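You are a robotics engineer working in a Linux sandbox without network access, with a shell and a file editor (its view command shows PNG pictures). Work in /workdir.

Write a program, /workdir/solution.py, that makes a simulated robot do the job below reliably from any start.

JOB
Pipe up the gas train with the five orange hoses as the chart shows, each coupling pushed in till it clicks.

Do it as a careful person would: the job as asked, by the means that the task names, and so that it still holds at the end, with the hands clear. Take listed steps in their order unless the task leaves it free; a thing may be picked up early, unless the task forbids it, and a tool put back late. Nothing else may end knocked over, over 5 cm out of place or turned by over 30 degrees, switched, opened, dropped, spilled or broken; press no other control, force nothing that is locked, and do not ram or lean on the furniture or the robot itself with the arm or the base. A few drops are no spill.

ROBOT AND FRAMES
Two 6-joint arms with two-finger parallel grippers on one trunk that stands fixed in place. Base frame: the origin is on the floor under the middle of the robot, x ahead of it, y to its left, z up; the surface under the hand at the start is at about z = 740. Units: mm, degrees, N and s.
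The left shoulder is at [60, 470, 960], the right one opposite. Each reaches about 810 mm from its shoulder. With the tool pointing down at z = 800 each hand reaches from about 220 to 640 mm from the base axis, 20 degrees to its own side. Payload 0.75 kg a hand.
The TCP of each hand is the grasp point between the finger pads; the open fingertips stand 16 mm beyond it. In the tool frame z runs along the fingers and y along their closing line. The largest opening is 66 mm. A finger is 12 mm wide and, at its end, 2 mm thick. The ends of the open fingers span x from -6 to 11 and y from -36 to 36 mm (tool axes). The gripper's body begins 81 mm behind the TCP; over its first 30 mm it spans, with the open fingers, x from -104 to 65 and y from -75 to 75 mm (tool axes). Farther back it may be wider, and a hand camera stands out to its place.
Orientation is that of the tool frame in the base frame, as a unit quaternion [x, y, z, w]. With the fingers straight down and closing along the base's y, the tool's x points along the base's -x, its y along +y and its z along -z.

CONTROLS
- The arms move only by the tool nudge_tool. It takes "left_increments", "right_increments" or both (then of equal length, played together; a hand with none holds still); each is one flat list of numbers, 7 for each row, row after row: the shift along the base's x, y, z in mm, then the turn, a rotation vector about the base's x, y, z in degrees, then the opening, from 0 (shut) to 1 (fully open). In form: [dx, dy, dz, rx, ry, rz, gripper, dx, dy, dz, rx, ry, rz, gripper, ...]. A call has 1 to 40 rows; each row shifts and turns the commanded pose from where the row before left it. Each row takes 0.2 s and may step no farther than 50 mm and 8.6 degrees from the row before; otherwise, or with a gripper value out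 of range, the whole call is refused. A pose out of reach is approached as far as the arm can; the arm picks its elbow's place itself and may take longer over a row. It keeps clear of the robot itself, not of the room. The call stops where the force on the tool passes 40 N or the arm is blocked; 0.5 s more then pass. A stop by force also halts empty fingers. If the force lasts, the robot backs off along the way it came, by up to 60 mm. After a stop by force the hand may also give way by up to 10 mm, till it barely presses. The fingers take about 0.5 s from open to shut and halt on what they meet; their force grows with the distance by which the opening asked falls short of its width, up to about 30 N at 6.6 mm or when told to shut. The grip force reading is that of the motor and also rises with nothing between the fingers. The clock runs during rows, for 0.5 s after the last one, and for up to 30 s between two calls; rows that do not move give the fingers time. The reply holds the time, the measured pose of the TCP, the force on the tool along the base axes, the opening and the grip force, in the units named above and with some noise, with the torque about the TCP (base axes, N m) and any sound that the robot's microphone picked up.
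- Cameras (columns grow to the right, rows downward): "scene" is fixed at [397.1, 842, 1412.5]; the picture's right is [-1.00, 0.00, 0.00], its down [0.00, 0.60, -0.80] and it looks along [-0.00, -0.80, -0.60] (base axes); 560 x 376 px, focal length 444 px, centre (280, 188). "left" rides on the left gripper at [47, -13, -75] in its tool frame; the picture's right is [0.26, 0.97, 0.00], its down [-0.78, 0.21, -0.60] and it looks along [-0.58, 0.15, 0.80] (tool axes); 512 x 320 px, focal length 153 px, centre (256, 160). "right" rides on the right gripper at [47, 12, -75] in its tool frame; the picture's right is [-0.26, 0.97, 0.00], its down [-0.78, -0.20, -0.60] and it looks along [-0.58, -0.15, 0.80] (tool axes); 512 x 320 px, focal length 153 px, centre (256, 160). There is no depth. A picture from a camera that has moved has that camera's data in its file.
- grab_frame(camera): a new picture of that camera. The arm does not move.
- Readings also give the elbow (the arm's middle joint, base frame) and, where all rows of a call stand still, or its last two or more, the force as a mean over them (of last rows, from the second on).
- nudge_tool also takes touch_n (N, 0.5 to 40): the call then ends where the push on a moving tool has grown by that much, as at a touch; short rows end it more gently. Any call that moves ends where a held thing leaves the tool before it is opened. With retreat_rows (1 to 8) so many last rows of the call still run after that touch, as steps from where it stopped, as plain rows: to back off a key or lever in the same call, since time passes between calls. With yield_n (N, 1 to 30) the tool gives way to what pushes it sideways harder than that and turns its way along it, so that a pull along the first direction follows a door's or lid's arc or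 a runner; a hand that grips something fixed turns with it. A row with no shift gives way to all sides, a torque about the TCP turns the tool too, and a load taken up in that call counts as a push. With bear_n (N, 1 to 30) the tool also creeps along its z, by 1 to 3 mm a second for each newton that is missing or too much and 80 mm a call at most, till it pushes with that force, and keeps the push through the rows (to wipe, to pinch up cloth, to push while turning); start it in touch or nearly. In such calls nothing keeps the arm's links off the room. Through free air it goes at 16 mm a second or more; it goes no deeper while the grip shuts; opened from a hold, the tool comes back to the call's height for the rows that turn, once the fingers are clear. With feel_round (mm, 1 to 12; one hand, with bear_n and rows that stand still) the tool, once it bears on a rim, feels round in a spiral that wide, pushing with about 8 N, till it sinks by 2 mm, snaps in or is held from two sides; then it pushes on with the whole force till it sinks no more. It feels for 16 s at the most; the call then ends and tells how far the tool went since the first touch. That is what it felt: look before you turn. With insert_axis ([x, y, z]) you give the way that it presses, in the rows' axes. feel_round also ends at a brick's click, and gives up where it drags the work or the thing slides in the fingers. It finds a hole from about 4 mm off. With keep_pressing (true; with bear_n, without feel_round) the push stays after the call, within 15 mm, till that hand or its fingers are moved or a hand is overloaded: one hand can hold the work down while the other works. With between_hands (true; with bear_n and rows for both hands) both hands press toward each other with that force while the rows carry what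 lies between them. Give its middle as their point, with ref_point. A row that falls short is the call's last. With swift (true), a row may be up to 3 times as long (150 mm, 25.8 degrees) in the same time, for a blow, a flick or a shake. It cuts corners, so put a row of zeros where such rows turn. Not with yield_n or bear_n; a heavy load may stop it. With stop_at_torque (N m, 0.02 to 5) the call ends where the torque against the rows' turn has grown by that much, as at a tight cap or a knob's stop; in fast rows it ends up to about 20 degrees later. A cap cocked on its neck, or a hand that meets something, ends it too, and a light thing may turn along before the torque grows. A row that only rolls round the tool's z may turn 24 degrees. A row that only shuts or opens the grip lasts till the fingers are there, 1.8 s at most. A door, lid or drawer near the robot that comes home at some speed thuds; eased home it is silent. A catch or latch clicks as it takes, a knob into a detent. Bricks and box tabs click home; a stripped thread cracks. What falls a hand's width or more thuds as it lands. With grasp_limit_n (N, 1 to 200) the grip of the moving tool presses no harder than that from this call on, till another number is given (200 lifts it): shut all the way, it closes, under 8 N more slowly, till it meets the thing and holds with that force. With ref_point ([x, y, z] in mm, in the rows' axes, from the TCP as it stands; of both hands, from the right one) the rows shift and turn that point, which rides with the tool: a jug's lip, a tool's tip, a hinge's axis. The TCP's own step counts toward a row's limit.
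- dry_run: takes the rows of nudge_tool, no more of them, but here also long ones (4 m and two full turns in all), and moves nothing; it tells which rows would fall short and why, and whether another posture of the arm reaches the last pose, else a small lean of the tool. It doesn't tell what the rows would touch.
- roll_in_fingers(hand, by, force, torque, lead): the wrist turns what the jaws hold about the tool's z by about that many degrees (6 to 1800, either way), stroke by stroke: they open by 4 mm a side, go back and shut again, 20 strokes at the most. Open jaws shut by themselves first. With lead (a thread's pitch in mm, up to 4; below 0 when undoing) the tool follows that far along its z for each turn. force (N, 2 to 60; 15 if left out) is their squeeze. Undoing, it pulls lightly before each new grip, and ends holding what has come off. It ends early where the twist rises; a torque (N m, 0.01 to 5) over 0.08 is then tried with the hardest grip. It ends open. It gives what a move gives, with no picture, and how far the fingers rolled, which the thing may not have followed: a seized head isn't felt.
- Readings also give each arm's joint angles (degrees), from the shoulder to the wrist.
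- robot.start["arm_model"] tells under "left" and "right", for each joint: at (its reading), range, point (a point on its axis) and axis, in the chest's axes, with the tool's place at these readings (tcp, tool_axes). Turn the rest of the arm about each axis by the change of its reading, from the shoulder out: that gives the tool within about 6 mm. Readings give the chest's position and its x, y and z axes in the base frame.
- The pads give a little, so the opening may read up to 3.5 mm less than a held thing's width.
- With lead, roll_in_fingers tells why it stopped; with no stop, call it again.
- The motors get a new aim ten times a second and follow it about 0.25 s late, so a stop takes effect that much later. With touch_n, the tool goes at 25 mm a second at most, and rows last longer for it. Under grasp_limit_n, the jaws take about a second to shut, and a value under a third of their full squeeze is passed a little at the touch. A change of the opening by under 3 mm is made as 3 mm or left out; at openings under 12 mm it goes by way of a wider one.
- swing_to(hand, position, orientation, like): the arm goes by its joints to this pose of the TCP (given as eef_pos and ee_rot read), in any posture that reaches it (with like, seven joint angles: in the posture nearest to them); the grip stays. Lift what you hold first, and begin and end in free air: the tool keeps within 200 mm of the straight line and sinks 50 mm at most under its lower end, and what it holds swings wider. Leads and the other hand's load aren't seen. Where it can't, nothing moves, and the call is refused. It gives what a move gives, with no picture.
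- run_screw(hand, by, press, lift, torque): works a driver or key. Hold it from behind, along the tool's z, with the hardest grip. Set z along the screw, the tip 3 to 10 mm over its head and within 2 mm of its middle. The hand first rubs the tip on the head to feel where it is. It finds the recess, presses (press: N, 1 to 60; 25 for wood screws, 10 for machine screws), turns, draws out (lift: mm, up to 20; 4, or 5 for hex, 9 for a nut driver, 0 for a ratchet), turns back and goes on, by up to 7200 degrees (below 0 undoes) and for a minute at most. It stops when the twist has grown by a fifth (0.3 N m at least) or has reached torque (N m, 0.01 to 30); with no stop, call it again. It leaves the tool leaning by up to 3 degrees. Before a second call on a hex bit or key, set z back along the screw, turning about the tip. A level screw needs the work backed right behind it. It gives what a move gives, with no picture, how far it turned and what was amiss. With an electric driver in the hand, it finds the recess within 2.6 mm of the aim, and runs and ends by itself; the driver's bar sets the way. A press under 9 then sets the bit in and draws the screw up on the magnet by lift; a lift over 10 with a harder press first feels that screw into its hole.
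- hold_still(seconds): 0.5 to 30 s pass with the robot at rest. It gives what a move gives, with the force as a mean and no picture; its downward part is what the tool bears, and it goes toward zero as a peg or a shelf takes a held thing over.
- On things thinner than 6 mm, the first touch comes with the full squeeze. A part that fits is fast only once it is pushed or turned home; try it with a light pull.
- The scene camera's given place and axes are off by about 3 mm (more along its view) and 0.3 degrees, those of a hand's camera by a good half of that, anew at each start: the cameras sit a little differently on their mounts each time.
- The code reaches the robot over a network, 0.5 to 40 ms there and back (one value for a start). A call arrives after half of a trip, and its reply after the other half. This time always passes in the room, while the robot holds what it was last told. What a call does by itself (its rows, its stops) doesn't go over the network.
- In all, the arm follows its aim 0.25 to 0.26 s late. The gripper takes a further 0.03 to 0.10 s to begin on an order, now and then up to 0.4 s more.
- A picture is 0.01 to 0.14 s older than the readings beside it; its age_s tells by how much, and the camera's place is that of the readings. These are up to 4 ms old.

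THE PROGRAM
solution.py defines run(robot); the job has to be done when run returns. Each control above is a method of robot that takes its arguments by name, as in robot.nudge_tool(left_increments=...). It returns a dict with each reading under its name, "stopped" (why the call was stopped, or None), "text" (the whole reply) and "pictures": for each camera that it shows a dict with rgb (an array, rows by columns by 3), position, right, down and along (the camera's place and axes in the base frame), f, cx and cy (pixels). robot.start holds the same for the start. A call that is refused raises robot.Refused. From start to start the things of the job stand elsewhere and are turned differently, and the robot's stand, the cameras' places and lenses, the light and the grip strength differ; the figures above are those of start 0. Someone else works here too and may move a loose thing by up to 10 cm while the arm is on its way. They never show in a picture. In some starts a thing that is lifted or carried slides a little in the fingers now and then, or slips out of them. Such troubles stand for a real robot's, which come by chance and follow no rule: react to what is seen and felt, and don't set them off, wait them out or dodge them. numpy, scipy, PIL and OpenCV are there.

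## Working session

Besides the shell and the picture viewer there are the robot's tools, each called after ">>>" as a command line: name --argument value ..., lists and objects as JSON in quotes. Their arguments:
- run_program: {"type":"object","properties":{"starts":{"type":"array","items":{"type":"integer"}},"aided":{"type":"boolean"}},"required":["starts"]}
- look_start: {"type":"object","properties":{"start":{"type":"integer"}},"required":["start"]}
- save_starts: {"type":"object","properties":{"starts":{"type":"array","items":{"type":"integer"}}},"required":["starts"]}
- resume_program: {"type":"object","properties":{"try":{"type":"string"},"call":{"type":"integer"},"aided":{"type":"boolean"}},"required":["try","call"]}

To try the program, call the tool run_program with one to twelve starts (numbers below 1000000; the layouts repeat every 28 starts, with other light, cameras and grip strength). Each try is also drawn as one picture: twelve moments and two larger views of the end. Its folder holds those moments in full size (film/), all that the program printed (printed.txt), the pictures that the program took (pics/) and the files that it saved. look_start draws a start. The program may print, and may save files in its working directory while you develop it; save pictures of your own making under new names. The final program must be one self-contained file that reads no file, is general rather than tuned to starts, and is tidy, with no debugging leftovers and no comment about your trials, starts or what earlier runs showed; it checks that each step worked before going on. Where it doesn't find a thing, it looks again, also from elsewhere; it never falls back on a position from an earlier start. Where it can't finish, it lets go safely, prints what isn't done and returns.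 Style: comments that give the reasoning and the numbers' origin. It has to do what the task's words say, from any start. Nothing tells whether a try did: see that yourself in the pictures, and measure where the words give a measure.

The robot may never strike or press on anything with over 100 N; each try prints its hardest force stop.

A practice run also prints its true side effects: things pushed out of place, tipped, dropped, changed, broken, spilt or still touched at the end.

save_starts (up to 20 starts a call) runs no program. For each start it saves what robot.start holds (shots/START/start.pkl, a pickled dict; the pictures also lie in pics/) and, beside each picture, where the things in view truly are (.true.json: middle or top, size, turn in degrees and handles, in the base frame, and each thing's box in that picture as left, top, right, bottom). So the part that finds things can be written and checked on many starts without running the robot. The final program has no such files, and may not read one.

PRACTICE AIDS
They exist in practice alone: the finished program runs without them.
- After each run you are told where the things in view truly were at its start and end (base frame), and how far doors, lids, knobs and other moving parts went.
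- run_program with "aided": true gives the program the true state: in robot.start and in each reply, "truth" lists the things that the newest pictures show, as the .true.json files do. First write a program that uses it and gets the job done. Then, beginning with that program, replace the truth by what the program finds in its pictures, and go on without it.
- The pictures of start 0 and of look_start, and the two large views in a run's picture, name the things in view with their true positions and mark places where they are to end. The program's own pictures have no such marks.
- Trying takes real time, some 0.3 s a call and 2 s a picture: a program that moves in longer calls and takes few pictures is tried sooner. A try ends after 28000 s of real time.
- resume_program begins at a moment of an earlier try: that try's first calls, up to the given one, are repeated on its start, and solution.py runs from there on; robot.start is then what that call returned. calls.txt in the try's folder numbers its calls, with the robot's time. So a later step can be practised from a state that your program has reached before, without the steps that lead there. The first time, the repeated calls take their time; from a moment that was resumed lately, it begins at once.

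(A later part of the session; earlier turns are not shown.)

```bash
cd /workdir && cat src/e_plan.py
```

```text
# ---------------------------------------------------------------- keeping clear

# The hand as spheres in tool axes (x, y, z, radius): one finger with y counted from its pad, and
# the body: rail, the blocks on either side of it, and the wrist.
FINGER_SPHERES = np.array([[-3, 2.5, 13, 3], [6.5, 2.5, 13, 3], [-1, 4, 1, 5], [7, 4, 1, 5], [3, 8, -18, 11],
                           [2, 18, -50, 20]])
BODY_SPHERES = np.array([[0, 58, -96, 19], [0, -58, -96, 19], [0, 25, -96, 25], [0, -25, -96, 25], [48, 0, -92, 21],
                         [-82, 0, -102, 28], [-48, 0, -112, 22], [0, 0, -135, 36], [0, 0, -170, 34], [0, 0, -200, 34]])
PLATFORM_EDGE, PLATFORM_TOP = 185., 835.  # the stand that carries the arms
VESSEL_RADIUS, PLATE_HALF, PLATE_TOP = 35., np.array([44., 350.]), 747.
ARCH_FOOT, ARCH_TOP = 936., 1030.  # a finished hose rises straight, then arches over the ports between its own
CHART_GAP = 90.  # nothing goes farther behind the rack than this: the chart stands there


def arm_spheres(side, q, width, held=None):
    """Centres (..., n, 3) and radii of spheres that cover forearm and hand, and a held coupling."""
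    elbow, wrist, tcp, tool, _ = chain(side, q)
    finger = FINGER_SPHERES + [0, width / 2, 0, 0]
    hand = [finger, finger * [1, -1, 1, 1], BODY_SPHERES]
    if held is not None:
        hand.append(np.array([[*held.centre, 9], [*held.centre + held.axis * (TIP - 4), 4]]))
    hand = np.vstack(hand)
    centres = tcp[..., None, :] + hand[:, :3] @ np.swapaxes(tool, -1, -2)
    forearm = wrist[..., None, :] + np.array([[.2], [.4], [.6]]) * (elbow - wrist)[..., None, :]
    return np.concatenate([centres, forearm], -2), np.r_[hand[:, 3], [30] * 3]


def beyond(*excess):
    """The distance from a box or cylinder, given how far a point is past each of its faces."""
    excess = np.array(np.broadcast_arrays(*excess))
    return norm(np.maximum(excess, 0), axis=0) + np.minimum(excess.max(0), 0)


class Room:
    """What the arms have to keep clear of."""

    def __init__(self, calibration):
        self.calibration, self.plugged = calibration, set()
        self.hose = np.zeros((0, 3))  # points along a hose that hangs from the rack
        self.random = np.random.default_rng(0)

    def local(self, points):
        origin, axes = self.calibration.rack()
        return (points - origin) @ axes

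    def port(self, name):
        origin, axes = self.calibration.rack()
        return origin + axes @ PORTS[name]

    def distance(self, points):
        """From the stand, the rack and the finished hoses."""
        x, y, z = np.moveaxis(self.local(points), -1, 0)
        across = y - (2.5 - np.clip(np.round(2.5 - y / PITCH), 0, 5)) * PITCH
        gaps = [beyond(points[..., 0] - PLATFORM_EDGE, z - PLATFORM_TOP), CHART_GAP - x,
                beyond(np.hypot(points[..., 0] - 60, abs(points[..., 1]) - 470) - 75, z - 1000),
                beyond(abs(x) - PLATE_HALF[0], abs(y) - PLATE_HALF[1], z - PLATE_TOP),
                beyond(np.hypot(x, across) - VESSEL_RADIUS, z - 825),
                beyond(abs(x) - HEAD_HALF[0], abs(across) - HEAD_HALF[1], z - SOCKET_TOP + RING_HEIGHT)]
        for name in self.plugged:
            gaps.append(beyond(np.hypot(x, y - PORTS[name][1]) - NUT_CORNER, z - ARCH_FOOT))
        for pair in PAIRS:
            if self.plugged >= set(pair):  # an arch counts as a wall, since a hand that gets into one is hooked
                low, high = sorted(PORTS[name][1] for name in pair)
                gaps.append(beyond(abs(x) - HOSE_RADIUS, low - y, y - high, ARCH_FOOT - z, z - ARCH_TOP))
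        return np.min(gaps, 0)

    def clearance(self, side, q, width, held=None, travelling=False, mind_hose=True):
        """The least gap for joint angles (..., 6). The fingertips may touch the table, and a held
        coupling's own hose is no obstacle, except when travelling, which also shuns the space of
        the finished hoses above the rack and the other arm's side."""
        centres, radii = arm_spheres(side, q, width, held)
        floor = TABLE + np.select([radii > 12, radii < 6], [10, 0 if travelling else -14], 0)
        gaps = np.minimum(self.distance(centres), centres[..., 2] - floor)
        if mind_hose and len(self.hose):
            hose = norm(centres[..., None, :] - self.hose, axis=-1).min(-1) - HOSE_RADIUS
            gaps = np.minimum(gaps, hose + np.where(radii < 12, 0 if travelling else 100, 0))
        if travelling:
            x, y, z = np.moveaxis(self.local(centres), -1, 0)
            gaps = np.min([gaps, beyond(-x - 22, abs(y) - 340, z - ARCH_TOP), beyond(520 - abs(y), z - 830),
                           centres[..., 1] * OUTWARD[side] + 290], 0)
            # Stretched out, or with its wrist over the shoulder, the arm cannot follow rows.
            reach = norm((chain(side, q)[1] - SHOULDER[side])[..., :2], axis=-1)
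            return np.min([(gaps - radii).min(-1), (q[..., 2] - 22 * DEG) * 60, reach - 90], 0)
        return (gaps - radii).min(-1)

    def route(self, side, start, goal, width, held=None, extra=None, mind_hose=True):
        """The shortest clear joint path, straight or bent through one or two places; None if none.
        Near its ends it need be no clearer than they are. extra(paths) may add to their cost."""
        share = np.linspace(0, 1, 24)[:, None]
        bends = np.array([4 * share * (1 - share), np.sin(2 * np.pi * share) / 2, np.sin(np.pi * share)**.5])
        ends = self.clearance(side, np.array([start, goal]), width, held, True, mind_hose) - 1
        need = np.minimum(14, np.minimum(ends[0] + 70 * share, ends[1] + 70 * (1 - share))[:, 0])
        best, best_cost = np.zeros((3, 6)), np.inf
        for spread in (0, 10, 20, 20, 10, 5, 30, 15, 8, 4):
            count = 60 if spread else 1
            shapes = best + self.random.normal(0, spread * DEG, (count, 3, 6)) * [.7, .7, .7, 1, 1, .5] * .6
            paths = np.clip(start + share * (goal - start) + np.einsum("kso,nkj->nsj", bends, shapes), JOINT_LOW, JOINT_HIGH)
            paths[:, [0, -1]] = start, goal
            short = np.maximum(need - self.clearance(side, paths, width, held, True, mind_hose), 0).sum(1)
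            penalty = 30 * short + (extra(paths) if extra else 0)
            cost = path_length(side, paths) + penalty
            k = cost.argmin()
            if cost[k] < best_cost:
                best, best_cost, path, clear, flawless = shapes[k], cost[k], paths[k], short[k] < 8, penalty[k] < 1
            if flawless and spread in (0, 5):
                break
        return path[1:] if clear else None


def path_length(side, paths):
    """The TCP's way in mm, with 100 mm added for each radian that the tool turns."""
    tcp, tool = forward(side, paths)
    turned = norm(np.diff(tool, axis=-3), axis=(-1, -2)) / np.sqrt(2)
    return (norm(np.diff(tcp, axis=-2), axis=-1) + 100 * turned).sum(-1)


# ---------------------------------------------------------------- choosing grasps

# Openings at which the fingers hold a nut (14 mm over flats, 16 over corners); the pads give 3.5 mm at most.
NUT_WIDTHS = 10., 17.5
AJAR, LOOSE = .44, .36  # openings to take a coupling and to let it go beside its neighbour
CORNER = np.array([9.5, 0, 16])  # the fingertip's corner on the camera's side
BACK_OFF = 45.  # how far the hand stops short of a grasp, to look


def in_hand(slant, lying=True):
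    """A held coupling in tool axes. It slants from the fingers toward the camera, which so sees it
    side-on and the socket past it. The fingertip's corner stays 5 mm short of the nut's face, or it
    would land on the socket's ring. A lying nut can be taken only as deep as the table allows."""
    axis, normal = np.array([np.sin(slant), 0, np.cos(slant)]), np.array([-np.cos(slant), 0, np.sin(slant)])
    depth = NUT_FLAT - 1.5 if lying else NUT_FLAT
    centre = CORNER - 5.5 * axis - (depth - 15.5 * np.cos(slant) * lying) * normal
    return Coupling(centre, axis, np.array([0, 1., 0]))


def holding(held, centre, axis, closing):
    """The TCP and tool axes that put a held coupling at centre along axis, the fingers closing
    as nearly as can be along closing."""
    closing = unit(closing - axis * (closing @ axis))
    pads = unit(np.array([0, 1., 0]) - held.axis * held.axis[1])
    tool = np.c_[np.cross(closing, axis), closing, axis] @ np.array([np.cross(pads, held.axis), pads, held.axis])
    return centre - tool @ held.centre, tool


def posture_cost(side, q):
    """Small for a posture with room to correct in: off the joint limits, elbow and wrist bent."""
    margin = np.minimum(q - JOINT_LOW, JOINT_HIGH - q).min()
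    return 2 * sum(max(1 - room / (enough * DEG), 0) for room, enough in ((margin, 15), (q[2] - CRANK, 45), (abs(q[4]), 30)))


def stays_bent(q, other):
    """Whether the wrist keeps well off straight between two near postures."""
    return abs(other - q).max() < 45 * DEG and min(abs(q[4]), abs(other[4])) > STRAIGHT + 4 * DEG and q[4] * other[4] > 0


class Grasp(NamedTuple):
    cost: float
    side: str
    q: np.ndarray
    held: Coupling  # in tool axes


def grasps(room, side, coupling):
    """Each way that this arm can take the coupling, best first."""
    if coupling.lying:
        across = unit(np.cross(coupling.axis, UP))
        ways = [(turn(coupling.axis * roll * DEG) @ across, abs(roll) / 8) for roll in (0, 10, -10, 20, -20, 30, -30)]
    else:
        ways = [(turn(coupling.axis * roll * DEG) @ coupling.frame[:, 0], 0) for roll in range(0, 360, 15)]
    options, backs = [], []
    for slant in (60, 72, 48, 82):
        held = in_hand(slant * DEG, coupling.lying)
        for closing, cost in ways:
            tcp, tool = holding(held, coupling.centre, coupling.axis, closing)
            for q in inverse(side, tcp, tool):
                back = [b for b in inverse(side, tcp - tool[:, 2] * BACK_OFF, tool) if stays_bent(q, b)]
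                if back:
                    options.append(Grasp(cost + abs(slant - 62) / 15 + posture_cost(side, q), side, q, held))
                    backs.append([q, back[0]])
    gaps = room.clearance(side, np.array(backs), AJAR * OPENING).min(1) if options else []
    return sorted([option._replace(cost=option.cost + max(7 - gap, 0) / 3) for option, gap in zip(options, gaps) if gap > 1],
                  key=lambda option: option.cost)


def seats(room, side, held, port):
    """Costs, joint angles and azimuths of the ways that this arm can hold the coupling over the port."""
    rows, top = [], room.port(port)
    for azimuth in np.arange(-70, 71, 10) * DEG:
        tcp, tool = holding(held, top + UP * NUT_HALF, -UP, heading(azimuth + 90 * DEG))
        for q in inverse(side, tcp, tool):
            for above in inverse(side, tcp + UP * 20, tool):
                if stays_bent(q, above):
                    rows.append([posture_cost(side, q) + (azimuth / (70 * DEG))**2, azimuth, *q, *above])
    rows = np.array(rows).reshape(-1, 14)
    gaps = room.clearance(side, rows[:, 2:8], LOOSE * OPENING)
    rows, gaps = rows[gaps > 1.5], gaps[gaps > 1.5]
    return rows[:, 0] + np.maximum(7 - gaps, 0) / 3, rows[:, 8:], rows[:, 1]


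def best_seat(options, q, trail=None):
    """The cost and joint angles of the seat that is best reached from q. If the hose is to hang
    toward the azimuth trail, the hand has to come from another side."""
    costs, joints, azimuths = options
    if not len(costs):
        return np.inf, None
    costs = costs + abs(joints - q) @ [.2, .2, .2, .45, .45, .45]
    if trail is not None:
        costs = costs + np.maximum(abs(wrapped(trail - azimuths)) - 95 * DEG, 0) / (20 * DEG)
    return costs.min(), joints[costs.argmin()]


class Move(NamedTuple):
    """One coupling's way into a port, or to a place of rest."""
    cost: float = np.inf
    coupling: Coupling = None
    grasp: Grasp = None
    port: str = None
    trail: float = None
    rest: Grasp = None
    bare: bool = False  # the "coupling" is a stretch of bare hose
    height: float = 0.  # how far over the place of rest it has to be carried


class Planner:
    """Weighs the moves that are open with the room as it is now."""
    TRAIL = 138 * DEG  # a first end's hose should hang in front of the rack, beside the hand

    def __init__(self, room, whim=0.):
        self.room, self.known, self.whim = room, {}, whim  # whim: chance costs, so as not to repeat what failed

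    def once(self, key, compute):
            self.known[key] = compute()

    def grasps(self, coupling):
        return self.once(coupling, lambda: [grasp for side in SHOULDER for grasp in grasps(self.room, side, coupling)[:40]])

    def move(self, coupling, port, trail=None):
        best = Move()
        for grasp in self.grasps(coupling):
            options = self.once((grasp.side, port, *grasp.held.centre), lambda: seats(self.room, grasp.side, grasp.held, port))
            cost = grasp.cost + best_seat(options, grasp.q, trail)[0] + self.whim * self.room.random.random()
            if cost < best.cost:
                best = Move(cost, coupling, grasp, port, trail)
        return best

    def relay(self, coupling, places):
        """The best way to set the coupling down at one of the places, which are given as couplings,
        each with the cost of going on from there."""
        moves = [Move(grasp.cost + rest.cost + onward + .5 * abs(grasp.q - rest.q).sum(), coupling, grasp, rest=rest)
                 for place, onward in places for rest in self.grasps(place) for grasp in self.grasps(coupling)
                 if rest.side == grasp.side and rest.held.axis @ grasp.held.axis > .999]
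        return min(moves + [Move()], key=lambda move: move.cost)

    def last_move(self, end, anchor, port):
        """The best way on with a hose's loose end: into its port, or else round to the rack's front."""
        move = self.move(end, port)
        if move.cost > 8:
            places = [hanging(self.room.port(anchor), azimuth * DEG)[1] for azimuth in range(125, 240, 10)]
            detour = self.relay(end, [(place, 2 * self.move(place, port).cost + 4) for place in places])
            move = min(move, detour, key=lambda move: move.cost)
        return move

    def draw_out(self, anchor, port):
        """The best way to take the hanging hose by its middle and hang it out to the rack's front."""
        hangs = [hanging(self.room.port(anchor), azimuth * DEG) for azimuth in range(135, 230, 15)]
        moves = [self.relay(Coupling(*stretch(self.room.hose, length)),
                            [(Coupling(*stretch(curve, length)), self.move(end, port).cost + self.whim * self.room.random.random())
                             for curve, end in hangs])
                 for length in (180., 210., 240.)]
        return min(moves, key=lambda move: move.cost)._replace(bare=True)

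    def first_move(self, coupling, pair):
        """The best way to begin a pair with this coupling, with an eye on the hose's other end. The hose
        has to hang to the side to which it lies: it cannot swing past the hand, nor past the rack."""
        moves, lie = [], azimuth_of(-coupling.axis)
        trail = np.copysign(self.TRAIL, lie)
        for port, other in (pair, pair[::-1]):
            later = self.once((port, trail), lambda: self.move(hanging(self.room.port(port), trail)[1], other).cost)
            move = self.move(coupling, port, trail)
            moves.append(move._replace(cost=move.cost + later + 4 * np.cos(lie)**2))
        return min(moves, key=lambda move: move.cost)

    def pull_off(self, coupling, crossing):
        """The best way to draw a hose off the rack, which it crosses at that point, and lay it on the table."""
        ways = [heading(azimuth * DEG) for azimuth in (115, 122, 129, -115, -122, -129)]
        places = [Coupling(crossing * [1, 1, 0] + way * (SPAN + 70) + UP * (TABLE + NUT_FLAT), way) for way in ways]
        return self.relay(coupling, [(place, 3 * norm(place.axis - coupling.axis)) for place in places])._replace(height=200.)

    def begin(self, hoses, pairs):
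        """Share out the hoses among the pairs so that all first moves are easy; returns the easiest."""
        table = [[min((move._replace(cost=move.cost + c.trouble) for c in hose.ends for move in [self.first_move(c, pair)]),
                      key=lambda move: move.cost) for hose in hoses] + [Move()] * len(pairs) for pair in pairs]
        rows, columns = linear_sum_assignment([[min(move.cost, 40) for move in row] for row in table])
        move = min((table[i][j] for i, j in zip(rows, columns)), key=lambda move: move.cost)
        if move.grasp is None:  # what is left lies out of reach of the hand that would have to plug it
            places = [Coupling(np.array([x, y, TABLE + NUT_FLAT]), np.array([0, way, 0.]))
                      for x in (300., 370.) for way in (1, -1) for y in (0, way * 70)]
            places = [(place, min(self.first_move(place, pair).cost for pair in pairs)) for place in places]
            move = min([self.relay(c, [(place, onward + c.trouble + 3 * norm(place.axis - c.axis)) for place, onward in places])
                        for hose in hoses for c in hose.ends] + [move], key=lambda move: move.cost)
        return move


def hanging(top, azimuth):
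    """The curve and free coupling of a hose that is plugged in at top only. As seen in the
    pictures, it arches 100 mm over the socket and stands on its tip some 205 mm away."""
    end = Coupling(top * [1, 1, 0] + heading(azimuth) * 205 + UP * (TABLE + 23), heading(azimuth) * .35 - UP * .937)
    u = np.linspace(0, 1, 30)[:, None]
    knots = [top + UP * 30, top + UP * 170, end.centre - end.axis * 200, end.centre - end.axis * 20]
    return sum(k * w * u**n * (1 - u)**(3 - n) for n, (k, w) in enumerate(zip(knots, (1, 3, 3, 1)))), end
```

```bash
cd /workdir && cat src/c_find.py
```

```text
# ---------------------------------------------------------------- finding couplings

class CouplingModel:
    """The edges of nut, stem and sleeve. The nut has flats toward its y axis."""
    PLAIN, SLEEVE, BEVEL, REAR = range(4)
    FAINT = .08  # in the hand's shadow the nut is nearly as grey as the table

    def outline(self, eye, coarse):
        edges, toward = Outline(), level(eye)
        side, distance = np.cross(UP, toward), norm(eye[:2])
        shade = 6.5 * eye[2] / max(distance, 1)  # how much of stem or sleeve the nut hides
        for s in (1, -1):
            out = s * side + toward * 4 / distance
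            along = np.linspace(1.5, TIP - NUT_HALF - 2.5, 6)
            edges.add(out * STEM_RADIUS + np.outer(NUT_HALF + along, UP), UP, out, self.PLAIN, along > -shade)
            along = np.linspace(.12, .88, 5) * SLEEVE_LENGTH
            radii = np.interp(along, [0, SLEEVE_LENGTH], SLEEVE_RADII)
            edges.add(np.outer(radii, out) - np.outer(NUT_HALF + along, UP), UP, out, self.SLEEVE, along > shade)
        angles = np.linspace(-.6, .6, 5)
        rim = np.outer(np.cos(angles), toward) * np.sign(TIP - eye[2]) + np.outer(np.sin(angles), side)
        edges.add(rim * (STEM_RADIUS - .7) + UP * TIP, np.cross(UP, rim), UP, self.PLAIN)
        corners = np.array([heading(k * 60 * DEG) for k in range(6)]) * NUT_CORNER
        middles = (corners + np.roll(corners, -1, 0)) / 2
        facing = ((eye - middles) * middles).sum(1) > .06 * norm(eye) * NUT_FLAT
        for k in range(6):
            inner = facing[k] and facing[k - 1]
            edges.add(corners[k] + np.outer(np.linspace(-.8, .8, 5) * NUT_HALF, UP), UP, unit(corners[k]),
                      self.PLAIN, (facing[k] or facing[k - 1]) and not (inner and coarse))
            flat = unit(corners[(k + 1) % 6] - corners[k])
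            points = middles[k] + np.outer([-2.3, 0, 2.3], flat)
            free = abs(points @ side) > SLEEVE_RADII[0] + .5
            edges.add(points + UP * NUT_HALF, flat, UP, self.PLAIN, facing[k] | free & (eye[2] > NUT_HALF))
            edges.add(points - UP * (NUT_HALF - NUT_BEVEL), flat, -UP, self.BEVEL, facing[k] and not coarse)
            edges.add(points * (1 - NUT_BEVEL / NUT_FLAT) - UP * NUT_HALF, flat, -UP, self.REAR,
                      free & ~facing[k] if eye[2] < -NUT_HALF else facing[k])
        return edges.arrays()

    def likely(self, view, kinds, line, brightening):
        """The nut's rear bevel catches the light. Taking one of its edges for the other would
        misjudge the nut's length, and so its distance, by 2 per cent."""
        orange = sample(view.orange, line)
        inside, outside, kinds = orange[:, :-8], orange[:, 8:], kinds[:, None]
        return np.select([kinds == self.SLEEVE, kinds == self.BEVEL, kinds == self.REAR],
                         [inside * (1 - outside), brightening > 0, brightening < 0], 1 - inside)


class Coupling:
    """A coupling's place: the nut's centre, and its frame, whose z is the way the stem points."""

    def __init__(self, centre, axis, flat=UP):
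        across = unit(np.cross(flat + [1e-3, 2e-3, 0], axis))
        self.centre, self.frame = centre, np.c_[across, np.cross(axis, across), axis]
        self.score, self.trouble = 0., 0.  # how surely it is seen, and how awkwardly it lies

    @property
    def tip(self):
        return self.centre + self.axis * TIP

    @property
    def axis(self):
        return self.frame[:, 2]

    @property
    def lying(self):
        return self.centre[2] < TABLE + 22 and abs(self.axis[2]) < .35

    def moved(self, origin, axes):
        """The same coupling, given in a frame that has this origin and these axes."""
        return Coupling(origin + axes @ self.centre, axes @ self.axis, axes @ self.frame[:, 1])

    def within(self, origin, axes):
        return self.moved(-origin @ axes, axes.T)

    def fit(self, views, shift, spin, reach=4, axes=np.eye(3)):
        """A copy refined by the edges in the views; its score is the share of edges found. shift and
        spin (degrees) are the doubts in its place and turn: one number, or one for each of the axes."""
        prior = np.zeros((6, 6))
        prior[:3, :3] = axes * np.square(shift) @ axes.T
        prior[3:, 3:] = axes * np.square(spin) @ axes.T * DEG**2 + np.outer(self.axis, self.axis) * (6 * DEG)**2
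        schedule = [step for step in [(9, 4.5), (6, 2.5), (4, 1.5), (3, .8), (2, .5), (2, .5)] if step[0] <= reach]
        x, _, kinds, found = fit_edges(views, CouplingModel(), self.centre, self.frame, self.centre, prior, schedule)
        found = found[kinds != CouplingModel.BEVEL]  # it shows only from close by
        fitted = Coupling(self.centre + x[:3], *(turn(x[3:]) @ self.frame).T[:0:-1])
        fitted.score = found.mean() if len(found) else 0.
        return fitted

    def fit_any_roll(self, *how):
        """The same where it is not known which way the nut's flats face."""
        return surest(Coupling(self.centre, self.axis, turn(self.axis * roll * DEG) @ self.frame[:, 1]).fit(*how)
                      for roll in (0, 15, 30, 45))

    def laid(self):
        """Flat on the table, if it seems nearly so: the table tells better than a picture."""
        if abs(self.centre[2] - TABLE - NUT_FLAT) > 4 or abs(self.axis[2]) > .2:
            return self
        return Coupling(self.centre * [1, 1, 0] + UP * (TABLE + NUT_FLAT), level(self.axis))


def surest(couplings):
    return max(couplings, key=lambda c: c.score, default=None)


# Probes around the place where the hose enters the nut: mm toward the tip, and across.
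PROBES = np.array([[-3, 0], [-8, 0], [-14, 0], [-21, 0],  # hose
                   [4, 3], [4, -3], [11, 3], [11, -3], [18, 3], [18, -3],  # nut
                   [4, 13], [4, -13], [16, 13], [16, -13], [28, 7], [28, -7], [-7, 10], [-7, -10]], np.float32)


def end_score(view, pixels, along, across):
    """How much the picture looks like a hose ending in a nut, from 0 to 1. along and across are
    the pixel steps of a millimetre. The hose's own red tells how bright white is just there."""
    probes = pixels[..., None, :] + PROBES[:, :1] * along[..., None, :] + PROBES[:, 1:] * across[..., None, :]
    orange, pale = sample(view.orange, probes), sample(view.pale, probes)
    white = sample(view.red, probes[..., :4, :]).mean(-1) + .02
    nut, around = pale[..., 4:10].mean(-1) / white, pale[..., 10:] / white[..., None]
    contrast = ramp(abs(nut[..., None] - around) - .14, .2).mean(-1)
    return (orange[..., :4].mean(-1)**2 * (1 - orange[..., 4:10].mean(-1))**3 * (1 - orange[..., 10:].mean(-1))**2
            * ramp(nut - .68, .55) * (.2 + .8 * contrast))


def coupling_score(views, centres, axes):
    """The views' joint support for couplings at these places; near views that see them side-on count most."""
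    support, weights = 0, .3
    for view in views:
        rears, sight = centres - axes * NUT_HALF, unit(centres - view.eye)
        pixels, normal = view.project(rears), np.cross(axes, sight)
        along, across = view.project(rears + axes) - pixels, view.project(rears + unit(normal)) - pixels
        weight = (view.sees(centres) & view.sees(rears - axes * 12)) * np.minimum(2 * norm(along, axis=-1), 1) * norm(normal, axis=-1)
        support, weights = support + weight * end_score(view, pixels, along, across), weights + weight
    return support / weights


def hose_ends(view):
    """Pixels and picture directions of all that looks like a hose's end."""
    solid = (view.orange > .5).astype(np.uint8)
    rim = cv2.morphologyEx(solid, cv2.MORPH_GRADIENT, np.ones((2, 2), np.uint8)) > 0
    bright = cv2.dilate(view.pale, np.ones((5, 5), np.uint8)) > .5 * cv2.dilate(view.red * solid, np.ones((3, 3), np.uint8))
    pixels = np.argwhere(rim & bright & (view.clear > 0))[:, ::-1].astype(np.float32)
    # The hose's width gives the scale; its direction is sought.
    radius = cv2.dilate(cv2.distanceTransform(solid, cv2.DIST_L2, 3), np.ones((9, 9), np.uint8))
    scale = np.maximum(sample(radius, pixels) - .3, 1.1)[:, None, None] / SLEEVE_RADII[1]
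    ways = np.array([heading(a)[:2] for a in np.arange(24) * 15 * DEG], np.float32)
    scores = np.max([end_score(view, pixels[:, None], ways * scale * size, ways[:, ::-1] * [-1, 1] * scale)
                     for size in (.6, 1.)], 0) if len(pixels) else np.zeros((0, 1))
    ends = []
    for k in np.argsort(-scores.max(1)):
        if scores[k].max() < .3 or len(ends) == 24:
            break
        way = ways[scores[k].argmax()]
        if all(norm(pixels[k] - p) > 12 * scale[k].item() or way @ w < 0 for p, w in ends):
            ends.append((pixels[k], way))
    return ends


def find_couplings(views, allowed):
    """Couplings in the region where allowed(points) holds, best first.

    A hose end in one picture leaves a distance and a slant open. Either it lies on the table, or
    the other views settle them; the edges decide between the two.
    """
    guesses, slants = [], np.linspace(-48, 48, 9)[:, None] * DEG
    for view in views:
        for pixel, way in hose_ends(view):
            ray = view.ray(pixel)
            sideways = unit(view.ray(pixel + way) - ray)
            rears = view.eye + np.outer(np.arange(70, 1500, 4), ray)
            rears = rears[allowed(rears) & (rears[:, 2] > TABLE + 12)]
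            slanted = np.cos(slants) * sideways + np.sin(slants) * ray
            slanted = slanted[slanted[:, 2] < .2]  # a loose end does not point up
            options = [((rears[:, None] + slanted * NUT_HALF).reshape(-1, 3), np.tile(slanted, (len(rears), 1)), False)]
            if ray[2] < -.2:
                rears = view.eye + np.outer((TABLE + NUT_FLAT + np.array([0, 4, 8, 12]) - view.eye[2]) / ray[2], ray)
                rears, flat = rears[allowed(rears)], unit(sideways - ray * sideways[2] / ray[2])
                options.append((rears + flat * NUT_HALF, np.tile(flat, (len(rears), 1)), True))
            for centres, axes, lying in options:
                if len(centres):
                    scores = coupling_score(views, centres, axes) - lying * .006 * (centres[:, 2] - TABLE - NUT_FLAT)
                    guesses.append((scores.max(), lying, Coupling(centres[scores.argmax()], axes[scores.argmax()])))
    found, tried = [], []
    for score, lying, c in sorted(guesses, key=lambda guess: -guess[0]):
        if score > .25 and not any(lying == other and norm(c.centre - at) < 6 for at, other in tried):
            tried.append((c.centre, lying))
            c = c.fit(views, (3, 3, 1.5), (4, 4, 12)) if lying else c.fit_any_roll(views, 3, 12)
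            c.score = np.sqrt(coupling_score(views, c.centre, c.axis)) * ramp(c.score - .4, .5) * (1 if lying else .75)
            found.append(c)

    def echoes(c, other):
        """Whether c is the other again, or is in the air just where some picture shows the other."""
        sights = [unit(other.centre - view.eye) for view in views if not c.lying]
        return min(norm(np.cross(c.centre - other.centre, sights), axis=1) if sights else [np.inf]) < 7 or norm(c.centre - other.centre) < 13

    kept = []
    for c in sorted(found, key=lambda c: -c.score):
        if c.score > .2 and not any(echoes(c, other) for other in kept):
            kept.append(c)
    return kept


def sleeve_foot(view, top):
    """The height over a socket at which a grey nut gives way to an orange sleeve, or None. Of all
    a coupling's edges this one is the surest, whatever is behind it and however it leans."""
    heights, toward = np.arange(6, 44, .25), view.eye - top
    grid = top + heights[:, None, None] * UP + np.arange(-6, 6.1, .5)[:, None] * unit(np.cross(UP, toward))
    red, _, blue = np.moveaxis(sample(view.image, view.project(grid)), -1, 0)
    warmth = cv2.blur((red - blue) / (red + blue + 10), (9, 1))[:, 4:-4]
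    below, above = [np.array([warmth[k + a:k + b].mean(0) for k in range(40, 124)]) for a, b in ((-32, 0), (0, 24))]
    k, column = np.unravel_index((above - below - abs(below)).argmax(), above.shape)
    profile = warmth[k + 20:k + 60, column]
    low, high = profile[:8].mean(), profile[-8:].mean()
    orange = sample(view.orange, view.project(grid[k + 48:k + 68, column + 2:column + 7])).mean()
    if high - low < .25 or low > .2 or orange < .4:  # else it is a label on the chart
        return None
    height = heights[k + 60] - .25 * np.clip((profile - low) / (high - low), 0, 1).sum()
    slope = (toward[2] - height) / norm(toward[:2])  # what shows is the near rim of sleeve or nut
    blur = .8 * norm(toward) / view.focal  # the bright nut spreads by nearly a pixel
    return height + slope * (SLEEVE_RADII[0] if slope > 0 else NUT_FLAT) - blur


def standing(views, top):
    """How high a nut stands over the socket at top, to about 0.5 mm, or None if the views show none there."""
    feet = [foot for foot in (sleeve_foot(view, top) for view in views) if foot is not None]
    if not feet:
        return None
    gap = np.mean(feet) - 2 * NUT_HALF
    c = Coupling(top + UP * (NUT_HALF + gap), -UP, heading(0)).fit_any_roll(views, (1, 1, .7), 3)
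    print("   standing %.2f gap %.1f" % (c.score, gap)) #D
    return gap if c.score > .3 and gap > -2.5 else None


def refind(coupling, view, radius):
    """The coupling as a near view shows it, within radius of where it was thought to be, or None.
    One view says little about distance, so that stays near the old estimate, or the table's."""
    normal = UP if coupling.lying else unit(coupling.centre - view.eye)
    side = unit(np.cross(normal, coupling.axis))
    ticks = np.arange(-radius, radius + .1, 2.)
    u, v, angle = [g.reshape(-1, 1) for g in np.meshgrid(ticks, ticks, np.arange(-30, 31, 10) * DEG)]
    centres, axes = coupling.centre + u * side + v * np.cross(side, normal), turn(angle * normal) @ coupling.axis
    scores = coupling_score([view], centres, axes) * np.exp(-(u**2 + v**2) / (2 * radius)**2 - angle**2 / 2)[:, 0]
    best = scores.argmax()
    moved = Coupling(centres[best], axes[best], coupling.frame[:, 1])
    guesses, tries, doubts = [(coupling, 3, 0), (moved, 8, .06)], [], np.c_[side, np.cross(normal, side), normal]
    if coupling.lying and moved.laid() is moved:  # it seems to rest on a hose, but may be on the table after all
        sight = moved.centre - view.eye
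        guesses.append((Coupling(view.eye + sight * (TABLE + NUT_FLAT - view.eye[2]) / sight[2], level(moved.axis)), 8, .02))
    for c, spin, handicap in guesses:
        c = c.laid().fit_any_roll([view], (2.5, 2.5, 1 if c.laid() is not c else 2), (2, 2, spin), 6, doubts)
        support = coupling_score([view], c.centre, c.axis)
        c.score = (c.score + .5 * support - handicap) * (support > .08)
        tries.append(c)
    best = surest(tries)
    print("   refind %.2f" % scores.max(), [round(c.score, 2) for c in tries], best.centre - coupling.centre, best.axis, coupling.axis) #D
    return best if best.score > .5 else None


def hose_gaps(view):
    """Each pixel's distance from a hose. Far off, a hose is two pixels wide and loses its colour,
    but it is still more orange than what lies around it."""
    light = np.log(cv2.GaussianBlur(view.image, (0, 0), .6) + 15)
    warmth = np.clip((light[..., :2] - light[..., 1:]) * [1.5, 1.2] * 60 + 128, 0, 255)
    around = np.dstack([cv2.medianBlur(warmth[..., k].astype(np.uint8), 15) for k in range(2)])
    thin = ((warmth - around).min(2) > 6.5) & (view.value > .15)
    return cv2.distanceTransform((~thin & (view.orange < .3)).astype(np.uint8), cv2.DIST_L2, 3)


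def trace(views, coupling, hanging):
    """Follow a hose in the views from this coupling to its other one.

    A beam search lays smooth curves of the hose's length, 10 mm at a time, and keeps those that run
    on orange in most views. Returns the curve, the other coupling and how well the views bear them out.
    """
    step, beam, length = 10., 500, SPAN - 2 * NUT_HALF
    gaps = [hose_gaps(view) for view in views]
    bends = np.array([[0., 0.]] + [heading(k * 2 * np.pi / count)[:2] * size
                                   for size, count in ((.12, 6), (.27, 10), (.5, 12)) for k in range(count)])

    def misfit(points):
        """0 on the hose and 1 well off it, over the views; what a view can't see counts half. On the
        table, where one view is enough to fix a place, such a view has little say."""
        seen = np.array([view.sees(points) for view in views])
        off = [sample(gap, view.project(points)) * view.depth(points) / view.focal / 5 for view, gap in zip(views, gaps)]
        return np.average(np.where(seen, np.minimum(off, 1), .5), 0, np.where(seen | hanging, 1, .15))

    def unlikely(points, ways, left):
        """A hanging hose comes down from among the finished ones; a loose one lies low and about straight."""
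        if hanging:
            return np.maximum(points[..., 2] - SOCKET_TOP - .7 * left, 0) / 30
        return np.maximum(points[..., 2] - TABLE - 10, 0) / 60 + 6 * (1 - (ways * unit(points - coupling.centre)).sum(-1))

    ways, costs, best = np.array([-coupling.axis]), np.zeros(1), (np.inf,)
    curves = np.array([coupling.centre + np.outer([NUT_HALF, NUT_HALF + step], ways[0])])
    for count in range(2, int((length + 30) / step)):
        side = unit(np.cross(ways, [.36, .48, .8]))
        onward = unit(ways[:, None] + bends[:, :1] * side[:, None] + bends[:, 1:] * np.cross(ways, side)[:, None])
        points = curves[:, -1:] + step * onward
        total = (costs[:, None] + misfit(points) + .9 * (bends**2).sum(1) + np.maximum(TABLE + 2 - points[..., 2], 0) / 3
                 + unlikely(points, onward, length - count * step))
        points, onward, total = points.reshape(-1, 3), onward.reshape(-1, 3), total.ravel()
        order = np.argsort(total)[:beam * 8]
        cells = np.c_[points[order] / 4, onward[order] * 4].round()  # alike curves would crowd out the rest
        order = order[np.sort(np.unique(cells, axis=0, return_index=True)[1])[:beam]]
        curves = np.concatenate([curves[order // len(bends)], points[order, None]], 1)
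        ways, costs = onward[order], total[order]
        for past in (-3, 0, 3) if count * step > length - 20 else ():
            centres = curves[:, -1] + ways * (NUT_HALF + past)
            merit = costs / count - .4 * coupling_score(views, centres, ways) + .15 * ((count * step + past - length) / 20)**2
            k = merit.argmin()
            best = min(best, (merit[k], curves[k], Coupling(centres[k], ways[k])), key=lambda b: b[0])
    return best[1], best[2].fit(views, 3, 8), 1 - misfit(best[1]).mean()


def stretch(curve, lengths):
    """Points of a curve, and its directions there, at these lengths along it."""
    marks = np.r_[0, np.cumsum(norm(np.diff(curve, axis=0), axis=1))]
    behind, points, ahead = [np.stack([np.interp(np.add(lengths, d), marks, x) for x in curve.T], -1) for d in (-8, 0, 8)]
    return points, unit(ahead - behind)


class Hose(NamedTuple):
    """A loose hose: its curve from tip to tip, the couplings found on it, and how surely it is seen."""
    curve: np.ndarray
    ends: list
    quality: float


def find_hoses(views, allowed):
    hoses = []
    for c in find_couplings(views, allowed):
        own = [hose for hose in hoses if len(hose.ends) == 1 and norm(hose.curve[-1] - c.tip) < 25]
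        if own:
            own[0].ends.append(c)
        elif c.score > .3:
            curve, other, quality = trace(views, c, hanging=False)
            hoses.append(Hose(np.vstack([c.tip, curve[:-1], other.centre, other.tip]), [c], quality))
    return hoses


def dimming(view, curve, lengths):
    """The share by which a hose's bright crest fades over these lengths along it, or None if that
    does not show. The crest is the way along the hose whose dimmest point is brightest."""
    bare = TIP + NUT_HALF + SLEEVE_LENGTH
    points, ways = stretch(curve, np.arange(max(lengths[0] - 12, bare), min(lengths[-1] + 12, bare + HOSE_LENGTH - 8)))
    if len(points) < 12:
        return .1  # only its nut is there, which either hides the other hose or does not
    if not view.sees(points).all():
        return None
    band = points[:, None] + np.arange(-6, 6.1, .4)[:, None] * unit(np.cross(ways, UP))[:, None]
    glow = sample(view.red - view.pale, view.project(band))
    crest = glow[0]
    for row in glow[1:]:
        crest = np.minimum(row, np.max([crest, np.r_[crest[1:], 0], np.r_[0, crest[:-1]]], 0))
    return 1 - crest.max() / max(min(glow[:4].max(), glow[-4:].max()), .01)


def crossing(views, hose, other):
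    """Where two hoses meet and the chance that the first lies under the second; None if they don't.
    The lower one is dimmed there by the upper one's shadow, though only by some 5 per cent."""
    lengths = np.arange(0, SPAN + 2 * TIP, 2.)
    points, others = stretch(hose.curve, lengths)[0], stretch(other.curve, lengths)[0]
    near = norm(points[:, None, :2] - others[:, :2], axis=2) < 8
    if not near.any():
        return None
    dims = [(dimming(view, hose.curve, lengths[near.any(1)]), dimming(view, other.curve, lengths[near.any(0)])) for view in views]
    lead = [own - others for own, others in dims if own is not None and others is not None]
    return points[near.any(1)].mean(0), .1 + .8 * ramp(np.mean(lead or [0]), .12)


def awkwardness(coupling, hose, hoses, views, edge):
    """A cost for beginning with this coupling: for doubt, for things where the fingers would come
    down, and for hoses on top. These slide down the lifted one to its far end, swinging about their
    own end, and must not go over the table's edge (its x). A hose that is near it comes first."""
    across = unit(np.cross(coupling.axis, UP))
    fingers = coupling.centre - UP * 2 + [a * coupling.axis + b * across for a in (-12, -4, 4) for b in (-17, -12, 12, 17)]
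    shown = np.array([view.sees(fingers) for view in views])
    orange = (shown * [sample(view.orange, view.project(fingers)) for view in views]).sum(0) / (shown.sum(0) + .5)
    cost = (4 * orange.max() + 4 * (not coupling.lying) + 8 * (coupling.centre[2] > TABLE + 50) + 6 * max(.7 - coupling.score, 0)
            + 15 * max(.75 - hose.quality, 0) - 3 * (hose.curve[:, 0].min() < edge + 20))
    far = hose.curve[-1 if coupling is hose.ends[0] else 0]
    for other in (other for other in hoses if other is not hose and other.quality > .65):
        cost += 3 * any(norm(fingers - c.centre, axis=1).min() < 13 for c in other.ends)
        place, under = crossing(views, hose, other) or (far, 0)
        for pivot in other.curve[[0, -1]]:
            swung = pivot + unit(far - pivot) * SPAN
            cost += under * (2 + 10 * ramp(norm(pivot - place) - SPAN / 2, 150) * ramp(edge + 20 - swung[0], 100))
    return cost


def confirmed(guess, views):
    """A coupling as near views bear it out, or None. In the hand's shadow its nut may be as grey as
    the table, so the edges count more than its whiteness."""
    if not views:
        return None
    c = guess.fit_any_roll(views, 3, 8, 6)
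    print("   close", len(views), c.centre, c.axis, "%.2f %.2f" % (c.score, coupling_score(views, c.centre, c.axis))) #D
    return c if c.score + .5 * coupling_score(views, c.centre, c.axis) > .45 else None
```

```bash
cd /workdir && cat src/a_kin.py dev/tap.py tmp/g.sh tmp/ed2.py
```

```text
"""Pipe up the gas train: five hoses, ten push-in couplings.

Units are mm, N and radians (degrees where a name or a call says so). "World" is the base frame
as pinned to the rack by the hand cameras; "read" poses are those that the motors report.
"""
from itertools import combinations
from typing import NamedTuple

import cv2
import numpy as np
from scipy.optimize import linear_sum_assignment
from scipy.spatial.transform import Rotation

UP = np.array([0., 0., 1.])
DEG = np.pi / 180
norm = np.linalg.norm


def unit(v):
    return v / np.maximum(norm(v, axis=-1, keepdims=True), 1e-9)


def turn(rotvec):
    return Rotation.from_rotvec(rotvec).as_matrix()


def turn_of(matrix):
    return Rotation.from_matrix(matrix).as_rotvec()


def heading(azimuth):
    return np.array([np.cos(azimuth), np.sin(azimuth), 0.])


def azimuth_of(v):
    return np.arctan2(v[1], v[0])


def wrapped(angle):
    return (angle + np.pi) % (2 * np.pi) - np.pi


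def level(v):
    return unit(v * [1, 1, 0])


def about(axis, angle):
    """Rotation matrices about the y (1) or z (2) axis, for any array of angles."""
    i, j = (axis + 1) % 3, (axis + 2) % 3
    m = np.zeros(np.shape(angle) + (3, 3))
    m[..., axis, axis] = 1
    m[..., i, i] = m[..., j, j] = np.cos(angle)
    m[..., j, i] = np.sin(angle)
    m[..., i, j] = -m[..., j, i]
    return m


def pointing(azimuth, pitch):
    """Tool axes with the fingers raised by pitch from straight down, toward the azimuth."""
    return about(2, azimuth) @ about(1, np.pi - pitch)


# ---------------------------------------------------------------- kinematics

# Link lengths and joint ranges (less a margin) as robot.start["arm_model"] gives them.
SHOULDER = {"left": np.array([60., 470., 960.]), "right": np.array([60., -470., 960.])}
OUTWARD = {"left": 1, "right": -1}
UPPER_ARM, CRANK, FOREARM, HAND = np.hypot(60, 300), np.arctan2(60, 300), 300., 199.8
JOINT_LOW = np.array([-170, -100, 6, -170, -100, -170]) * DEG
JOINT_HIGH = np.array([170, 66, 172, 170, 120, 170]) * DEG
JOINT_SIGN = {"left": np.array([-1, 1, 1, -1, 1, -1]), "right": np.ones(6)}
LEVER = np.array([500., 500., 400., 130., 200., 40.])  # mm at the TCP for a radian of each joint


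def chain(side, q):
    """Elbow, wrist, TCP, tool axes and the six joint axes, for joint angles of shape (..., 6)."""
    q = np.moveaxis(np.asarray(q), -1, 0)
    waist = about(2, q[0])
    elbow = SHOULDER[side] + (waist @ about(1, q[1] + CRANK))[..., 2] * UPPER_ARM
    fore = waist @ about(1, q[1] + q[2])
    wrist = elbow + fore[..., 2] * FOREARM
    rolled = fore @ about(2, q[3])
    tool = rolled @ about(1, q[4]) @ about(2, q[5])
    axes = [waist[..., 2], waist[..., 1], waist[..., 1], fore[..., 2], rolled[..., 1], tool[..., 2]]
    return elbow, wrist, wrist + tool[..., 2] * HAND, tool, axes


def forward(side, q):
    return chain(side, q)[2:4]


def jacobian(side, q, point=None):
    """Shift of a point on the tool (the TCP if none) and the tool's turn, for each joint."""
    elbow, wrist, tcp, _, axes = chain(side, q)
    pivots = np.array([SHOULDER[side], SHOULDER[side], elbow, wrist, wrist, wrist])
    axes = np.array(axes)
    return np.c_[np.cross(axes, (tcp if point is None else point) - pivots), axes].T


def inverse(side, tcp, tool):
    """All joint solutions within range, elbow up: the wrist may be flipped either way."""
    reach = tcp - tool[:, 2] * HAND - SHOULDER[side]
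    span = norm(reach)
    if not 120 < span < UPPER_ARM + FOREARM - 6:
        return []
    waist, lean = np.arctan2(reach[1], reach[0]), np.arctan2(np.hypot(*reach[:2]), reach[2])
    upper = lean - np.arccos((UPPER_ARM**2 + span**2 - FOREARM**2) / (2 * UPPER_ARM * span))
    fore = lean + np.arccos((FOREARM**2 + span**2 - UPPER_ARM**2) / (2 * FOREARM * span))
    m = (about(2, waist) @ about(1, fore)).T @ tool
    found = [np.array([waist, upper - CRANK, fore - upper + CRANK, np.arctan2(s * m[1, 2], s * m[0, 2]),
                       s * np.arccos(np.clip(m[2, 2], -1, 1)), np.arctan2(s * m[2, 1], -s * m[2, 0])])
             for s in (1, -1)]
    return [q for q in found if (q > JOINT_LOW).all() and (q < JOINT_HIGH).all()]


def follow(side, q, goal, tool, stiffness=8., point=np.zeros(3)):
    """Joint angles near q that bring a point of the tool to the goal, with these tool axes.
    Damped, so that a straight wrist does not spin for a small turn; the position counts most."""
    start, weight = q, np.array([1, 1, 1, 60, 60, 60.])
    for _ in range(4):
        tcp, axes = forward(side, q)
        miss = np.r_[goal - tcp - axes @ point, turn_of(tool @ axes.T)] * weight
        jac = jacobian(side, q, tcp + axes @ point) * weight[:, None]
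        step = np.linalg.solve(jac.T @ jac + stiffness**2 * np.eye(6), jac.T @ miss + stiffness**2 * (start - q))
        q = np.clip(q + step, JOINT_LOW, JOINT_HIGH)
    return q


def line(side, q, goal, tool=None, point=np.zeros(3)):
    """A joint path from q on which a point of the tool goes straight to the goal."""
    tcp, axes = forward(side, q)
    start, spin = tcp + axes @ point, np.zeros(3) if tool is None else turn_of(tool @ axes.T)
    count, path = int(max(norm(goal - start) / 15, norm(spin) / (5 * DEG))) + 1, [q]
    for share in np.arange(1, count + 1) / count:
        path.append(follow(side, path[-1], start + share * (goal - start), turn(share * spin) @ axes, point=point))
    return np.array(path[1:])


import pickle as _pk, time as _tm, traceback as _tb, builtins as _bi, copy as _cp
np.set_printoptions(precision=1, suppress=True, linewidth=190, legacy='1.25')
LOG = []; _out = open('out.txt', 'w'); _tap = []; _job = []
def print(*a): _bi.print('[%d]' % (_tap[0].n if _tap else 0), *a, file=_out, flush=True)
def note(tag, **kw): LOG.append(dict(note=tag, **kw))
def _plain(o):
    if isinstance(o, Coupling): return ('Coupling', dict(o.__dict__))
    return o
def snapshot():
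    if not _job: return None
    j = _job[0]; skip = ('robot', 'calibration', 'room', 'arms', 'arm')
    return _cp.deepcopy(dict(job={k: _plain(v) for k, v in j.__dict__.items() if k not in skip}, side=j.arm.side, cal=j.calibration.__dict__,
        room={k: v for k, v in j.room.__dict__.items() if k not in skip}, arms={s: {k: v for k, v in a.__dict__.items() if k not in skip} for s, a in j.arms.items()}))
def restore(robot, S):
    start = robot.start; robot.start = _pk.load(open('/workdir/shots/0/start.pkl', 'rb'))
    j = Job(robot); robot.start = start
    for k, v in S['job'].items():
        if isinstance(v, tuple) and v[:1] == ('Coupling',): c = Coupling(UP, UP); c.__dict__.update(v[1]); v = c
        setattr(j, k, v)
    j.calibration.__dict__.update(S['cal']); j.room.__dict__.update(S['room'])
    for s, a in j.arms.items(): a.__dict__.update(S['arms'][s])
    j.arm = j.arms[S['side']]
    return j
def resumed(robot, run, n):
    L = _pk.load(open('/workdir/runs/%s/log.pkl' % run, 'rb')); robot.n = n
    return restore(robot, [l for l in L if l.get('n') == n + 1][0]['before'])
class Tap:
    def __init__(s, robot):
        s._r = robot; s.start = robot.start; s.Refused = robot.Refused; s.n = 0; s.truth = robot.start.get('truth'); _tap.append(s); s.time = 0
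    def __getattr__(s, name):
        f = getattr(s._r, name)
        def call(**kw):
            t = _tm.time(); before = snapshot()
            try: r = f(**kw)
            except s.Refused as e: print('REFUSED', name, e); raise
            s.n += 1
            keep = {k: v for k, v in r.items() if k != 'pictures'}
            if r.get('pictures'):
                keep['pictures'] = {c: {**{k: v for k, v in p.items() if k != 'rgb'}, 'png': cv2.imencode('.png', p['rgb'])[1]} for c, p in r['pictures'].items()}
                s.truth = r.get('truth')
            s.time = r.get('time', s.time)
            LOG.append(dict(call=name, kw=kw, r=keep, n=s.n, real=_tm.time() - t, before=before)); s.last = r
            return r
        return call
def _truth(self, tag, c):
    T = [t for t in (_tap[0].truth or []) if t['name'] == 'hose coupling']
    if T:
        t = min(T, key=lambda t: norm(t['centre'] - c.centre))
        print('      true', tag, t['centre'], 'seen-true', c.centre - t['centre'], 'tilt true', t['tilt'], 'seen %.0f' % (np.arccos(abs(c.axis[2])) / DEG))
Body.truth = _truth
_init = Job.__init__
def _hook(self, robot): _init(self, robot); _job[:] = [self]
Job.__init__ = _hook
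_run = run
def run(robot):
    t = _tm.time(); tap = Tap(robot)
    try: _run(tap)
    except Exception: print(_tb.format_exc()); _bi.print(_tb.format_exc()[-300:])
    finally:
        _pk.dump(LOG, open('log.pkl', 'wb')); _bi.print('real %.0f s, %d calls' % (_tm.time() - t, tap.n))
#!/bin/bash
# g.sh RUN : compact story of every start
for d in /workdir/runs/$1_start*; do echo "== $(basename $d)"; grep -E "${2:-MOVE|SEATED|Looking|Stopped|STOP|Trace|Error|REFUSED|Not done}" $d/out.txt | cut -c1-${3:-150}; done
exec(open('/workdir/tmp/ed.py').read())
def sub(f,a,b,_s=sub):
    try:_s(f,a,b)
    except AssertionError as e: print('FAIL',e)
def between(f,a,b,new,_s=between):
    try:_s(f,a,b,new)
    except (AssertionError,ValueError) as e: print('FAIL',f,a,e)
```

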